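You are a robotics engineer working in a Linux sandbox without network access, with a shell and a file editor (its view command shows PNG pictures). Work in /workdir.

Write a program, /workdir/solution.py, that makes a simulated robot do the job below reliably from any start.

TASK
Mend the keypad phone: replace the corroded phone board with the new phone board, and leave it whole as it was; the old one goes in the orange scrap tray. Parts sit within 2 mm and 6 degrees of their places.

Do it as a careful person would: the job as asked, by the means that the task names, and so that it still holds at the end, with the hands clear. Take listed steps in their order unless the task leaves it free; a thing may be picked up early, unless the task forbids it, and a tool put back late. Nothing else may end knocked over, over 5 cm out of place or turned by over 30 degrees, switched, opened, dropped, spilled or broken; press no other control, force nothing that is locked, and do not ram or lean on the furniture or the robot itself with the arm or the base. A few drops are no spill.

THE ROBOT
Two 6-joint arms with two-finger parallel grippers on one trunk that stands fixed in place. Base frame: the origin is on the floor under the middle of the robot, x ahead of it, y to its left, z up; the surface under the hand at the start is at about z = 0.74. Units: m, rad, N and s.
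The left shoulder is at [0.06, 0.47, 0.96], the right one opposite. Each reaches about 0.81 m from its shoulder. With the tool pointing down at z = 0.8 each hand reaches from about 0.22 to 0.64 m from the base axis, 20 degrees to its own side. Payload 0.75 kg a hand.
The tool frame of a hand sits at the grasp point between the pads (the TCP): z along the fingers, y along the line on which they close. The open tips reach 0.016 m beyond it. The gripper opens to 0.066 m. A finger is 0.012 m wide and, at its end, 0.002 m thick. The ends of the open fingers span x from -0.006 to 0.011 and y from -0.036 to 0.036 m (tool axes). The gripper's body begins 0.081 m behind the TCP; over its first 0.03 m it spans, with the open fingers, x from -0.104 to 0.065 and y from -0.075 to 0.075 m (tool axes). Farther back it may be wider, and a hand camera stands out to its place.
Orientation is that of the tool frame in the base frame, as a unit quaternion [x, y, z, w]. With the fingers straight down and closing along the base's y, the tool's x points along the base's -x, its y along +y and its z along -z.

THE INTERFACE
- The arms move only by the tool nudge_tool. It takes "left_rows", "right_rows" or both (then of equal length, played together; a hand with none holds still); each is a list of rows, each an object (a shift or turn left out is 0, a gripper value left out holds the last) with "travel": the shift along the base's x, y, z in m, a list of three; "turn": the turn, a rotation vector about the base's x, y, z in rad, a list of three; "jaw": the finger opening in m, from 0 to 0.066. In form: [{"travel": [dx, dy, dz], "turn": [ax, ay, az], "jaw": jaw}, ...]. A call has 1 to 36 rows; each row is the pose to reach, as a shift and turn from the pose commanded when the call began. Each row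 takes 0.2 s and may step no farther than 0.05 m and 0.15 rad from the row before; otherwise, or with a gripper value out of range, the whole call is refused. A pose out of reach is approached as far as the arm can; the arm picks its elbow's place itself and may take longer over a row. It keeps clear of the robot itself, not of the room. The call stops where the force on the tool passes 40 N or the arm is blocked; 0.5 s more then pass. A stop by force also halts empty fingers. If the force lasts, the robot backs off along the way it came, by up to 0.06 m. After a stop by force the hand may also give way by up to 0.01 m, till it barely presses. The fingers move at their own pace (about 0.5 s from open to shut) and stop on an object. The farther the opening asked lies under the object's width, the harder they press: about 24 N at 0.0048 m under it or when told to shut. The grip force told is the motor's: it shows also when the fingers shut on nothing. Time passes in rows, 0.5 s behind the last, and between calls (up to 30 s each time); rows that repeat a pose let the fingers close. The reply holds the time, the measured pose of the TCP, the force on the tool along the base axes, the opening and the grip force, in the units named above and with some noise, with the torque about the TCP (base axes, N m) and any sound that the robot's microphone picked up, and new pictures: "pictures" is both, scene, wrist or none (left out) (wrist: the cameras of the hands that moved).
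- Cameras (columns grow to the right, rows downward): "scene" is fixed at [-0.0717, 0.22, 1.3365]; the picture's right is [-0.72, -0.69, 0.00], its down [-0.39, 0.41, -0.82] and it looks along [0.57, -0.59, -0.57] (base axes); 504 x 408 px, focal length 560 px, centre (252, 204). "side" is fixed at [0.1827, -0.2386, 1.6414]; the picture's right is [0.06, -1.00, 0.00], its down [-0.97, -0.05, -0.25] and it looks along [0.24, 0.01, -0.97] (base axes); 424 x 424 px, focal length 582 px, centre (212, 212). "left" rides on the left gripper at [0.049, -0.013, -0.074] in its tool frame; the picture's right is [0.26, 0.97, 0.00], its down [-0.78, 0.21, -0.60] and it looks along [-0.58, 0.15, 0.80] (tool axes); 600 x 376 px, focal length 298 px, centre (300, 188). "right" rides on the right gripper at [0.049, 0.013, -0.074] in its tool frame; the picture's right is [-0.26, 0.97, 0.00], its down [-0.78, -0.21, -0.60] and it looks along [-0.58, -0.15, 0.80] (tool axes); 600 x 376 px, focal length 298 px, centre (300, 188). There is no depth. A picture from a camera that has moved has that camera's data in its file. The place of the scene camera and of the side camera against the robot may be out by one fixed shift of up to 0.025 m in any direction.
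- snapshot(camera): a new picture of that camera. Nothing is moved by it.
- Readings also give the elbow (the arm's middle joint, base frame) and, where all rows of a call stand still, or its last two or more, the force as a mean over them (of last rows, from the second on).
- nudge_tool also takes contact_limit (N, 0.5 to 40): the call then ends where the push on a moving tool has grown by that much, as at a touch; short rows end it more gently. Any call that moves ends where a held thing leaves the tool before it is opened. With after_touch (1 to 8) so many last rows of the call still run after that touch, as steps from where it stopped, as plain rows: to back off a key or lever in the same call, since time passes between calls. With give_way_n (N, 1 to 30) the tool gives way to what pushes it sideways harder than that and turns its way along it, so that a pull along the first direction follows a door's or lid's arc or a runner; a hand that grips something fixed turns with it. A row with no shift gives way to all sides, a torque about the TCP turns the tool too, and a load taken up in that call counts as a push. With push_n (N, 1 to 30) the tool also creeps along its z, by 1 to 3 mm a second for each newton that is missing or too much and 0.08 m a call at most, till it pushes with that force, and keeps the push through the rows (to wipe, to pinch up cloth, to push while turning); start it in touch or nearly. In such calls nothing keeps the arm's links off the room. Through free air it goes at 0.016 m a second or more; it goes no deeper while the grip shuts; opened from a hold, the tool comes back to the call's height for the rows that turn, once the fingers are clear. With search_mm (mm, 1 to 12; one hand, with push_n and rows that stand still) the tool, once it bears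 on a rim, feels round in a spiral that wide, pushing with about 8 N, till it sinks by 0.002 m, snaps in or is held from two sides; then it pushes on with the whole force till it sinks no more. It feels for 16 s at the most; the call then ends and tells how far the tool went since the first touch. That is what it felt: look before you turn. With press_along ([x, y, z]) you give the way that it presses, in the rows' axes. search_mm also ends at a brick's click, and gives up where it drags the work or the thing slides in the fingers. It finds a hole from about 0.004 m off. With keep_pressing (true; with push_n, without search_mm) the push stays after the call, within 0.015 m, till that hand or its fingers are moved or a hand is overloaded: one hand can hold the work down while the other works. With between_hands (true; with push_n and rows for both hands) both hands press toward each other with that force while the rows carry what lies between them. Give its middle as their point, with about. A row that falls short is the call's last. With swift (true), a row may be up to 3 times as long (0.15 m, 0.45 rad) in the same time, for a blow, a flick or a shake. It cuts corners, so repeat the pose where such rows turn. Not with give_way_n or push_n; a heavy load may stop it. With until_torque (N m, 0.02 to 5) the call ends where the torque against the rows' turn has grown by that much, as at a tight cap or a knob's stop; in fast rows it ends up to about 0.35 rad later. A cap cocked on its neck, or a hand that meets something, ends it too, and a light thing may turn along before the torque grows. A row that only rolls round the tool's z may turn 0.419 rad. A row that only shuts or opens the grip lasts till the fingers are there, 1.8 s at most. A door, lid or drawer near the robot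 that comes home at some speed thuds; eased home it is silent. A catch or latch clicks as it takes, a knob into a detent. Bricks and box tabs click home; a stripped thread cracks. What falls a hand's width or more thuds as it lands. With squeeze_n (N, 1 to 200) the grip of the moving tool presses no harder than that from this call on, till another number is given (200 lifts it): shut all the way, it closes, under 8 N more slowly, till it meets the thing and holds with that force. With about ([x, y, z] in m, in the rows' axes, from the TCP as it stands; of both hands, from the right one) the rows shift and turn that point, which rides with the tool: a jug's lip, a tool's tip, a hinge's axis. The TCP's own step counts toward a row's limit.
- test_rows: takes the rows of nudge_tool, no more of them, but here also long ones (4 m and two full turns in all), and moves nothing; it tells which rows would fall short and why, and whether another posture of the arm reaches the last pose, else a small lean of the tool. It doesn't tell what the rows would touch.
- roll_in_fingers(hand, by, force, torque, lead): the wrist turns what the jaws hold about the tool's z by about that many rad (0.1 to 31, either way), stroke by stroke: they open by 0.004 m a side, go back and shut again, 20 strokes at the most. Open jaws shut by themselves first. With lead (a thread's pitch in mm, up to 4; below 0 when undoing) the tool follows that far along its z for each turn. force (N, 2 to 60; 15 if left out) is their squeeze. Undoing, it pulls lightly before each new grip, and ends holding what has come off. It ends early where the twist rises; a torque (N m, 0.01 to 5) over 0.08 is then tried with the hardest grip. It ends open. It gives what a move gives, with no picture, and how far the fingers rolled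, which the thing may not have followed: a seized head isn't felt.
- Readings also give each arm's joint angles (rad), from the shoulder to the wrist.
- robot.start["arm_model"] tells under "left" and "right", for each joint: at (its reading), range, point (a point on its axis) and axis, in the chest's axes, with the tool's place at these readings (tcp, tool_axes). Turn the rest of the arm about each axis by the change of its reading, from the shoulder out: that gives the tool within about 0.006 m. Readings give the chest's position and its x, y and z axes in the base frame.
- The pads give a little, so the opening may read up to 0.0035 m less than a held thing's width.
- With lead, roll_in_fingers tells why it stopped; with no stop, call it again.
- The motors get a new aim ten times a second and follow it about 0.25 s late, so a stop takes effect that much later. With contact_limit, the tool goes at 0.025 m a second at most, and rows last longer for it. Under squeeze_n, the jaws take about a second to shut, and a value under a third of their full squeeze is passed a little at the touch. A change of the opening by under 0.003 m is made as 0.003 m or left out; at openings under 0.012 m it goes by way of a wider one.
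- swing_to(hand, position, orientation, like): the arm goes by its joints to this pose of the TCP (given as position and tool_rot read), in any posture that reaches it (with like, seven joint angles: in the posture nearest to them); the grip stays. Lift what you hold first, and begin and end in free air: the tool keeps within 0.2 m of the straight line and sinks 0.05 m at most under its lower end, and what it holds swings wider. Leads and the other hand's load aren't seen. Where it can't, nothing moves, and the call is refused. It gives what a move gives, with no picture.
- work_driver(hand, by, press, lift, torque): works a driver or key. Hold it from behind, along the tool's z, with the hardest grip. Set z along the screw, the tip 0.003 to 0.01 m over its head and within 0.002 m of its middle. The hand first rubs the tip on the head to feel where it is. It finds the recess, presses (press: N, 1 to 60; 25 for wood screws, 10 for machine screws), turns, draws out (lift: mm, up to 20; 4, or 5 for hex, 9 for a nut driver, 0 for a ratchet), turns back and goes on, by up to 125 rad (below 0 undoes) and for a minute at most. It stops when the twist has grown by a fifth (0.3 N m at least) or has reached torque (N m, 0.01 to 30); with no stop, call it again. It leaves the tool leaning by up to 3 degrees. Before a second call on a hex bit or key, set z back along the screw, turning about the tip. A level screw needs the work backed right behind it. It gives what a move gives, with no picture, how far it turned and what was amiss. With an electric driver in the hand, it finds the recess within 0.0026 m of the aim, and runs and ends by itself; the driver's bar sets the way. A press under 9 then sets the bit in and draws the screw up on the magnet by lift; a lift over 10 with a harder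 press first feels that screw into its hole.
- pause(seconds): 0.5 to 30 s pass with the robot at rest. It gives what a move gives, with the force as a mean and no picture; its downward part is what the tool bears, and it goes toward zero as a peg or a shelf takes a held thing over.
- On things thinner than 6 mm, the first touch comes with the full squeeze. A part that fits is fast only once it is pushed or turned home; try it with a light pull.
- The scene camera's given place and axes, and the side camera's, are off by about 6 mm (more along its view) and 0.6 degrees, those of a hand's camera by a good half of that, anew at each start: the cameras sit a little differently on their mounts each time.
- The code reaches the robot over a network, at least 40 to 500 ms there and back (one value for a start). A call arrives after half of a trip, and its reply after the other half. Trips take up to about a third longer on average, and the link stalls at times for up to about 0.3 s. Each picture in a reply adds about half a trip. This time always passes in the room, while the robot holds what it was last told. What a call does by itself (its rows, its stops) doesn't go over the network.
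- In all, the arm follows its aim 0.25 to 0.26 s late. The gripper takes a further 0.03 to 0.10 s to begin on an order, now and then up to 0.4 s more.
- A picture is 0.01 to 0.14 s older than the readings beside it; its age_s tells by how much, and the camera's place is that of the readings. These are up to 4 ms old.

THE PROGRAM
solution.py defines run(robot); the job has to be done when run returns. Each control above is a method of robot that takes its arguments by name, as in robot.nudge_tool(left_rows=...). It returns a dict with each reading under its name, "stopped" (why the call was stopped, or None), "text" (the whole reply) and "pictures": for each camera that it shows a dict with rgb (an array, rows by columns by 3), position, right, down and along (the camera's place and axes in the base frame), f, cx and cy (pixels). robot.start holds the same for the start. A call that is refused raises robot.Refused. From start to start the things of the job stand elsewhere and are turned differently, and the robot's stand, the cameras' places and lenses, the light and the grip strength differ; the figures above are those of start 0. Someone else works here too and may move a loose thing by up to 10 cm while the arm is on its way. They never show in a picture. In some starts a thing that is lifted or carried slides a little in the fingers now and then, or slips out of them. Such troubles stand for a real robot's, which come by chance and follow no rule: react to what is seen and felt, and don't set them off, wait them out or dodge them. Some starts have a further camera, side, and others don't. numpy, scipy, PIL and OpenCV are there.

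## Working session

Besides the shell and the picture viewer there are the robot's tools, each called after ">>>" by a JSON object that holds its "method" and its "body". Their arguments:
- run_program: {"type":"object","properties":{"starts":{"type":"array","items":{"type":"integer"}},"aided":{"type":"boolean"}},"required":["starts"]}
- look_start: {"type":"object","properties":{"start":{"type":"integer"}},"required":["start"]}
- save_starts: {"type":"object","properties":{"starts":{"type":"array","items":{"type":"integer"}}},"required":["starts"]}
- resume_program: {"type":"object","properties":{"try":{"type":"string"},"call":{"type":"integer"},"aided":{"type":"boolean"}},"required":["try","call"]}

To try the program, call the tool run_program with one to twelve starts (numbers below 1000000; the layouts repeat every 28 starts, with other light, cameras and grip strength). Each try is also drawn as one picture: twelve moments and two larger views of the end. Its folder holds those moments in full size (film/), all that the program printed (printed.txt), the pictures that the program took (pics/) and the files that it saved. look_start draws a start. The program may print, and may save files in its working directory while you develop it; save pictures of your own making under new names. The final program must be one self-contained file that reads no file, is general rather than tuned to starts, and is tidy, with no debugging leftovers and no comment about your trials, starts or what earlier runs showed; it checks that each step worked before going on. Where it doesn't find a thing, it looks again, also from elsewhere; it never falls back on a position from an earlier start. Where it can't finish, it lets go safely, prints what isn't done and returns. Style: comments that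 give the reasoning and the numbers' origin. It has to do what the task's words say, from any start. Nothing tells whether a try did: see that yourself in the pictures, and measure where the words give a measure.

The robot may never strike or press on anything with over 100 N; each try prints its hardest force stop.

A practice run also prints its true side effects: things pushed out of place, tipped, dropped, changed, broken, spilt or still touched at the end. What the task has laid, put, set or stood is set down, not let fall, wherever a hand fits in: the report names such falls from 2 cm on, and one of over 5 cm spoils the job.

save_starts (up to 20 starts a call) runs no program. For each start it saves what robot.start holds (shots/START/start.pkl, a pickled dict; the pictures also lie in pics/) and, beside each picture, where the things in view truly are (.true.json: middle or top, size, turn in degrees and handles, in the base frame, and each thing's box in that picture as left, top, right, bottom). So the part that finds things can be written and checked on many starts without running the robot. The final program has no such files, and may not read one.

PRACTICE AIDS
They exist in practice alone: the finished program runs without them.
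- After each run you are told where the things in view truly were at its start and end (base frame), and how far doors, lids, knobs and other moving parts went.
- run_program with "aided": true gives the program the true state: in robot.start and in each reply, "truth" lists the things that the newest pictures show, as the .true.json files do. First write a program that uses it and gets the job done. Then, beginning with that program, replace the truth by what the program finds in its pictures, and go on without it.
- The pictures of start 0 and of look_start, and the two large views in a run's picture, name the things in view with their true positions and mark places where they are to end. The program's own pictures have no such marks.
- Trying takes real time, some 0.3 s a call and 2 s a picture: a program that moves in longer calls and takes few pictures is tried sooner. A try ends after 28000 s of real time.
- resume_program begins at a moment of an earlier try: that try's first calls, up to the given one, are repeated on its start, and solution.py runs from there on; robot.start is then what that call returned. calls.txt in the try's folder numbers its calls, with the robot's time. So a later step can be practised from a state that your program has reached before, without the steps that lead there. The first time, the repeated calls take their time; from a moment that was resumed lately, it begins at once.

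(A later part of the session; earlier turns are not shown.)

>>> {"method": "run_program", "body": {"starts": [4,8,10,13,15,16]}}

```text
start 4: the program ran to its end; ended at 861 s after 550 calls; force stops 3, the hardest at 55 N; side effects: none; picture: runs/048_start4/film.png
truly, at the start (base frame, m): new phone board middle [0.418, -0.128, 0.755], turned -92.0 degrees; small phone screen middle [0.467, -0.245, 0.782], turned -90.0 degrees; black keypad middle [0.418, -0.245, 0.783], turned -90.0 degrees; red front cover middle [0.445, -0.245, 0.78], turned -90.0 degrees; scrap top [0.445, -0.05, 0.744], turned -90.0 degrees; woofer middle [0.315, 0.105, 0.756], turned -90.0 degrees; woofer middle [0.405, 0.105, 0.756], turned -90.0 degrees; orange scrap tray middle [0.445, -0.05, 0.751], turned -90.0 degrees; grey parts rest middle [0.43, -0.35, 0.746], turned -90.0 degrees; green parts rest middle [0.43, -0.425, 0.746], turned -90.0 degrees; blue board rest middle [0.417, -0.128, 0.746], turned -92.0 degrees; phone holder middle [0.445, -0.245, 0.762], turned -90.0 degrees; tweeter middle [0.49, 0.105, 0.752], turned -90.0 degrees; grey front panel middle [0.405, 0.197, 0.748], turned -90.0 degrees; phone leaflet middle [0.611, -0.217, 0.887], turned -90.0 degrees; brown speaker cabinet middle [0.405, 0.3, 0.771], turned -90.0 degrees
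truly, at the end (base frame, m): new phone board middle [0.418, -0.128, 0.755], turned -92.0 degrees; small phone screen middle [0.466, -0.245, 0.782], turned -90.0 degrees; earpiece middle [0.294, -0.308, 0.744], turned 178.0 degrees; black keypad middle [0.383, -0.349, 0.756], turned -90.0 degrees; red front cover middle [0.422, -0.425, 0.758], turned -90.0 degrees; corroded phone board middle [0.445, -0.245, 0.779], turned -90.0 degrees; scrap top [0.445, -0.05, 0.744], turned -90.0 degrees; grey parts rest middle [0.43, -0.35, 0.746], turned -90.0 degrees; phone holder middle [0.445, -0.245, 0.762], turned -90.0 degrees; green parts rest middle [0.43, -0.425, 0.746], turned -90.0 degrees; blue board rest middle [0.417, -0.128, 0.746], turned -92.0 degrees; woofer middle [0.315, 0.105, 0.756], turned -90.0 degrees; brown speaker cabinet middle [0.405, 0.3, 0.771], turned -90.0 degrees; grey front panel middle [0.405, 0.197, 0.748], turned -90.0 degrees; woofer middle [0.405, 0.105, 0.756], turned -90.0 degrees; phone leaflet middle [0.611, -0.217, 0.887], turned -90.0 degrees
a move was dropped for practice
the keypad has slipped out of the fingers
the overturned keypad is not seen under the fingers
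the hand bears on something
a move was dropped for practice
the earpiece has slipped out of the fingers
a move was stopped in row 2 (right hand): the force on the tool passed its limit at 49 N (
the tipped earpiece is not seen under the fingers
the fingers did not close on the earpiece
a move was stopped in row 2 (right hand): the force on the tool passed its limit at 55 N (
a move was stopped in row 2 (right hand): the force on the tool passed its limit at 51 N (
a move was stopped in row 6 (right hand): the force on the tool changed by as much as was 
the hand bears on something
Stopped: the hand bears on something
Not done: the new board is not in the phone; the keypad is not in the phone; the front cov
calls 550 pics 98 677s

start 8: the program ran to its end; ended at 1201 s after 760 calls; force stops 0; side effects: none; picture: runs/048_start8/film.png
truly, at the start (base frame, m): new phone board middle [0.468, -0.137, 0.755], turned -93.0 degrees; small phone screen middle [0.467, -0.245, 0.782], turned -90.0 degrees; black keypad middle [0.418, -0.245, 0.783], turned -90.0 degrees; red front cover middle [0.445, -0.245, 0.78], turned -90.0 degrees; scrap top [0.445, -0.05, 0.744], turned -90.0 degrees; woofer middle [0.315, 0.105, 0.756], turned -90.0 degrees; woofer middle [0.405, 0.105, 0.756], turned -90.0 degrees; orange scrap tray middle [0.445, -0.05, 0.751], turned -90.0 degrees; tweeter middle [0.49, 0.105, 0.752], turned -90.0 degrees; blue board rest middle [0.467, -0.137, 0.746], turned -93.0 degrees; grey front panel middle [0.405, 0.197, 0.748], turned -90.0 degrees; green parts rest middle [0.43, -0.425, 0.746], turned -90.0 degrees; grey parts rest middle [0.43, -0.35, 0.746], turned -90.0 degrees; phone holder middle [0.445, -0.245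, 0.762], turned -90.0 degrees; phone leaflet middle [0.626, -0.247, 0.887], turned -91.0 degrees; brown speaker cabinet middle [0.405, 0.3, 0.771], turned -90.0 degrees
truly, at the end (base frame, m): new phone board middle [0.445, -0.245, 0.779], turned -90.0 degrees; small phone screen middle [0.466, -0.245, 0.782], turned -90.0 degrees; black keypad middle [0.417, -0.246, 0.783], turned -90.0 degrees; red front cover middle [0.445, -0.245, 0.78], turned -90.0 degrees; corroded phone board middle [0.446, -0.049, 0.747], turned -90.0 degrees; scrap top [0.445, -0.049, 0.744], turned -90.0 degrees; phone holder middle [0.445, -0.245, 0.762], turned -90.0 degrees; phone leaflet middle [0.626, -0.247, 0.887], turned -91.0 degrees; grey parts rest middle [0.43, -0.352, 0.746], turned -89.0 degrees; blue board rest middle [0.467, -0.136, 0.746], turned -92.0 degrees; green parts rest middle [0.43, -0.425, 0.746], turned -90.0 degrees; orange scrap tray middle [0.445, -0.049, 0.751], turned -90.0 degrees; woofer middle [0.315, 0.105, 0.756], turned -90.0 degrees; brown speaker cabinet middle [0.405, 0.3, 0.771], turned -90.0 degrees; grey front panel middle [0.405, 0.197, 0.748], turned -90.0 degrees; woofer middle [0.405, 0.105, 0.756], turned -90.0 degrees
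a move was dropped for practice
the front cover has slipped out of the fingers
a move was dropped for practice
the keypad has slipped out of the fingers
a move was dropped for practice
the new board has slipped out of the fingers
the hand bears on something
a move was dropped for practice
the keypad has slipped out of the fingers
The phone is mended and the old board is in the tray.
calls 760 pics 144 905s

start 10: the program ran to its end; ended at 1423 s after 870 calls; force stops 0; side effects: none; picture: runs/048_start10/film.png
truly, at the start (base frame, m): new phone board middle [0.385, -0.134, 0.755], turned -84.0 degrees; small phone screen middle [0.467, -0.245, 0.782], turned -90.0 degrees; black keypad middle [0.418, -0.245, 0.783], turned -90.0 degrees; red front cover middle [0.445, -0.245, 0.78], turned -90.0 degrees; scrap top [0.445, -0.05, 0.744], turned -90.0 degrees; orange scrap tray middle [0.445, -0.05, 0.751], turned -90.0 degrees; woofer middle [0.315, 0.105, 0.756], turned -90.0 degrees; woofer middle [0.405, 0.105, 0.756], turned -90.0 degrees; blue board rest middle [0.384, -0.134, 0.746], turned -84.0 degrees; tweeter middle [0.49, 0.105, 0.752], turned -90.0 degrees; grey parts rest middle [0.43, -0.35, 0.746], turned -90.0 degrees; phone holder middle [0.445, -0.245, 0.762], turned -90.0 degrees; grey front panel middle [0.405, 0.197, 0.748], turned -90.0 degrees; green parts rest middle [0.43, -0.425, 0.746], turned -90.0 degrees; phone leaflet middle [0.613, -0.194, 0.887], turned -89.0 degrees; brown speaker cabinet middle [0.405, 0.3, 0.771], turned -90.0 degrees
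truly, at the end (base frame, m): new phone board middle [0.446, -0.245, 0.779], turned -91.0 degrees; small phone screen middle [0.467, -0.245, 0.782], turned -91.0 degrees; black keypad middle [0.418, -0.245, 0.783], turned -90.0 degrees; red front cover middle [0.445, -0.245, 0.78], turned -90.0 degrees; corroded phone board middle [0.446, -0.048, 0.747], turned -89.0 degrees; scrap top [0.445, -0.049, 0.744], turned -90.0 degrees; phone holder middle [0.445, -0.245, 0.762], turned -90.0 degrees; phone leaflet middle [0.613, -0.194, 0.887], turned -89.0 degrees; grey parts rest middle [0.43, -0.35, 0.746], turned -90.0 degrees; blue board rest middle [0.384, -0.134, 0.746], turned -84.0 degrees; green parts rest middle [0.43, -0.425, 0.746], turned -90.0 degrees; orange scrap tray middle [0.445, -0.049, 0.751], turned -90.0 degrees; woofer middle [0.315, 0.105, 0.756], turned -90.0 degrees; brown speaker cabinet middle [0.405, 0.3, 0.771], turned -90.0 degrees; grey front panel middle [0.405, 0.197, 0.748], turned -90.0 degrees; woofer middle [0.405, 0.105, 0.756], turned -90.0 degrees
a move was dropped for practice
the front cover has slipped out of the fingers
a move was stopped in row 6 (right hand): the force on the tool changed by as much as was 
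a move was dropped for practice
the new board has slipped out of the fingers
a move was dropped for practice
the keypad has slipped out of the fingers
a move was dropped for practice
the front cover has slipped out of the fingers
The phone is mended and the old board is in the tray.
calls 870 pics 154 1079s

start 13: the program ran to its end; ended at 1129 s after 840 calls; force stops 0; side effects: none; picture: runs/048_start13/film.png
truly, at the start (base frame, m): new phone board middle [0.395, -0.15, 0.755], turned -87.0 degrees; small phone screen middle [0.467, -0.245, 0.782], turned -90.0 degrees; black keypad middle [0.418, -0.245, 0.783], turned -90.0 degrees; red front cover middle [0.445, -0.245, 0.78], turned -90.0 degrees; scrap top [0.445, -0.05, 0.744], turned -90.0 degrees; orange scrap tray middle [0.445, -0.05, 0.751], turned -90.0 degrees; woofer middle [0.315, 0.105, 0.756], turned -90.0 degrees; woofer middle [0.405, 0.105, 0.756], turned -90.0 degrees; blue board rest middle [0.394, -0.15, 0.746], turned -87.0 degrees; tweeter middle [0.49, 0.105, 0.752], turned -90.0 degrees; grey front panel middle [0.405, 0.197, 0.748], turned -90.0 degrees; phone holder middle [0.445, -0.245, 0.762], turned -90.0 degrees; grey parts rest middle [0.43, -0.35, 0.746], turned -90.0 degrees; green parts rest middle [0.43, -0.425, 0.746], turned -90.0 degrees; brown speaker cabinet middle [0.405, 0.3, 0.771], turned -90.0 degrees; phone leaflet middle [0.626, -0.292, 0.887], turned -90.0 degrees
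truly, at the end (base frame, m): new phone board middle [0.446, -0.245, 0.779], turned -90.0 degrees; small phone screen middle [0.467, -0.245, 0.782], turned -90.0 degrees; black keypad middle [0.418, -0.245, 0.783], turned -90.0 degrees; red front cover middle [0.445, -0.245, 0.78], turned -90.0 degrees; corroded phone board middle [0.448, -0.053, 0.747], turned -90.0 degrees; scrap top [0.445, -0.052, 0.744], turned -90.0 degrees; phone holder middle [0.445, -0.245, 0.762], turned -90.0 degrees; blue board rest middle [0.394, -0.152, 0.746], turned -87.0 degrees; grey parts rest middle [0.43, -0.35, 0.746], turned -90.0 degrees; phone leaflet middle [0.626, -0.292, 0.887], turned -90.0 degrees; green parts rest middle [0.43, -0.425, 0.746], turned -90.0 degrees; orange scrap tray middle [0.445, -0.052, 0.751], turned -90.0 degrees; woofer middle [0.315, 0.105, 0.756], turned -90.0 degrees; brown speaker cabinet middle [0.405, 0.3, 0.771], turned -90.0 degrees; grey front panel middle [0.405, 0.197, 0.748], turned -90.0 degrees; woofer middle [0.405, 0.105, 0.756], turned -90.0 degrees
a move was dropped for practice
the keypad has slipped out of the fingers
a move was dropped for practice
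the earpiece has slipped out of the fingers
a move was dropped for practice
the new board has slipped out of the fingers
a move was dropped for practice
the screen has slipped out of the fingers
The phone is mended and the old board is in the tray.
calls 840 pics 152 919s

start 15: the program ran to its end; ended at 1330 s after 1000 calls; force stops 0; side effects: none; picture: runs/048_start15/film.png
truly, at the start (base frame, m): new phone board middle [0.433, -0.142, 0.755], turned -103.0 degrees; small phone screen middle [0.467, -0.245, 0.782], turned -90.0 degrees; black keypad middle [0.418, -0.245, 0.783], turned -90.0 degrees; red front cover middle [0.445, -0.245, 0.78], turned -90.0 degrees; scrap top [0.445, -0.05, 0.744], turned -90.0 degrees; woofer middle [0.315, 0.105, 0.756], turned -90.0 degrees; woofer middle [0.405, 0.105, 0.756], turned -90.0 degrees; orange scrap tray middle [0.445, -0.05, 0.751], turned -90.0 degrees; blue board rest middle [0.432, -0.142, 0.746], turned -103.0 degrees; green parts rest middle [0.43, -0.425, 0.746], turned -90.0 degrees; grey parts rest middle [0.43, -0.35, 0.746], turned -90.0 degrees; tweeter middle [0.49, 0.105, 0.752], turned -90.0 degrees; grey front panel middle [0.405, 0.197, 0.748], turned -90.0 degrees; phone holder middle [0.445, -0.245, 0.762], turned -90.0 degrees; phone leaflet middle [0.627, -0.291, 0.887], turned -91.0 degrees; brown speaker cabinet middle [0.405, 0.3, 0.771], turned -90.0 degrees
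truly, at the end (base frame, m): new phone board middle [0.445, -0.246, 0.779], turned -90.0 degrees; small phone screen middle [0.466, -0.246, 0.782], turned -90.0 degrees; black keypad middle [0.417, -0.246, 0.783], turned -90.0 degrees; red front cover middle [0.445, -0.245, 0.78], turned -90.0 degrees; corroded phone board middle [0.447, -0.05, 0.747], turned -90.0 degrees; scrap top [0.445, -0.05, 0.744], turned -90.0 degrees; phone holder middle [0.445, -0.245, 0.762], turned -90.0 degrees; blue board rest middle [0.432, -0.141, 0.746], turned -102.0 degrees; grey parts rest middle [0.43, -0.351, 0.746], turned -90.0 degrees; phone leaflet middle [0.627, -0.291, 0.887], turned -91.0 degrees; green parts rest middle [0.43, -0.425, 0.746], turned -90.0 degrees; orange scrap tray middle [0.445, -0.05, 0.751], turned -90.0 degrees; woofer middle [0.315, 0.105, 0.756], turned -90.0 degrees; brown speaker cabinet middle [0.405, 0.3, 0.771], turned -90.0 degrees; grey front panel middle [0.405, 0.197, 0.748], turned -90.0 degrees; woofer middle [0.405, 0.105, 0.756], turned -90.0 degrees
a move was dropped for practice
the front cover has slipped out of the fingers
a move was dropped for practice
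the keypad has slipped out of the fingers
a move was stopped in row 5 (right hand): the held thing left the tool; the commanded pose
the old board has slipped out of the fingers
a move was dropped for practice
the new board has slipped out of the fingers
a move was stopped in row 4 (right hand): the held thing left the tool; the commanded pose
the new board has slipped out of the fingers
a move was dropped for practice
the screen has slipped out of the fingers
the keypad has shifted in the fingers
The phone is mended and the old board is in the tray.
calls 1000 pics 179 1019s

start 16: the program ran to its end; ended at 1384 s after 1112 calls; force stops 0; side effects: none; picture: runs/048_start16/film.png
truly, at the start (base frame, m): new phone board middle [0.429, -0.146, 0.755], turned -90.0 degrees; small phone screen middle [0.517, -0.245, 0.782], turned -90.0 degrees; black keypad middle [0.468, -0.245, 0.783], turned -90.0 degrees; red front cover middle [0.495, -0.245, 0.78], turned -90.0 degrees; scrap top [0.495, -0.05, 0.744], turned -90.0 degrees; woofer middle [0.365, 0.105, 0.756], turned -90.0 degrees; woofer middle [0.455, 0.105, 0.756], turned -90.0 degrees; orange scrap tray middle [0.495, -0.05, 0.751], turned -90.0 degrees; blue board rest middle [0.428, -0.146, 0.746], turned -90.0 degrees; grey front panel middle [0.455, 0.197, 0.748], turned -90.0 degrees; tweeter middle [0.54, 0.105, 0.752], turned -90.0 degrees; brown speaker cabinet middle [0.455, 0.3, 0.771], turned -90.0 degrees; grey parts rest middle [0.48, -0.35, 0.746], turned -90.0 degrees; phone holder middle [0.495, -0.245, 0.762], turned -90.0 degrees; green parts rest middle [0.48, -0.425, 0.746], turned -90.0 degrees; phone leaflet middle [0.673, -0.218, 0.887], turned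 -88.0 degrees
truly, at the end (base frame, m): new phone board middle [0.496, -0.245, 0.779], turned -90.0 degrees; small phone screen middle [0.517, -0.245, 0.782], turned -90.0 degrees; black keypad middle [0.468, -0.245, 0.783], turned -90.0 degrees; red front cover middle [0.495, -0.245, 0.78], turned -90.0 degrees; corroded phone board middle [0.496, -0.051, 0.747], turned -89.0 degrees; scrap top [0.495, -0.051, 0.744], turned -90.0 degrees; phone holder middle [0.495, -0.245, 0.762], turned -90.0 degrees; phone leaflet middle [0.673, -0.218, 0.887], turned -88.0 degrees; grey parts rest middle [0.48, -0.35, 0.746], turned -90.0 degrees; blue board rest middle [0.427, -0.144, 0.746], turned -89.0 degrees; green parts rest middle [0.48, -0.425, 0.746], turned -90.0 degrees; orange scrap tray middle [0.495, -0.051, 0.751], turned -90.0 degrees; woofer middle [0.365, 0.105, 0.756], turned -90.0 degrees; brown speaker cabinet middle [0.455, 0.3, 0.771], turned -90.0 degrees; grey front panel middle [0.455, 0.197, 0.748], turned -90.0 degrees; woofer middle [0.455, 0.105, 0.756], turned -90.0 degrees
a move was dropped for practice
the front cover has slipped out of the fingers
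the hand bears on something
a move was dropped for practice
the new board has slipped out of the fingers
a move was stopped in row 2 (right hand): the held thing left the tool; the commanded pose
a move was dropped for practice
the screen has slipped out of the fingers
a move was dropped for practice
the front cover has slipped out of the fingers
the hand bears on something
The phone is mended and the old board is in the tray.
calls 1112 pics 172 1117s
```

```bash
cd /workdir && ls && wc -l src/*.py
```

```text
__pycache__
build.sh
dev_base.py
dev_ctl.py
dev_run.py
dev_x.py
dev_x1.py
dev_x2.py
dev_x3.py
dev_x4.py
dev_x5.py
dev_x6.py
dev_y.py
dev_z.py
drill.sh
pics
plan.sh
runs
shots
solution.py
src
src_v1
src_v2
src_v3
src_v4
src_v5
start0
tools
view
  274 src/arm.py
  138 src/bench.py
  321 src/geom.py
  780 src/job.py
  269 src/models.py
   56 src/models0.py
 1838 total
```

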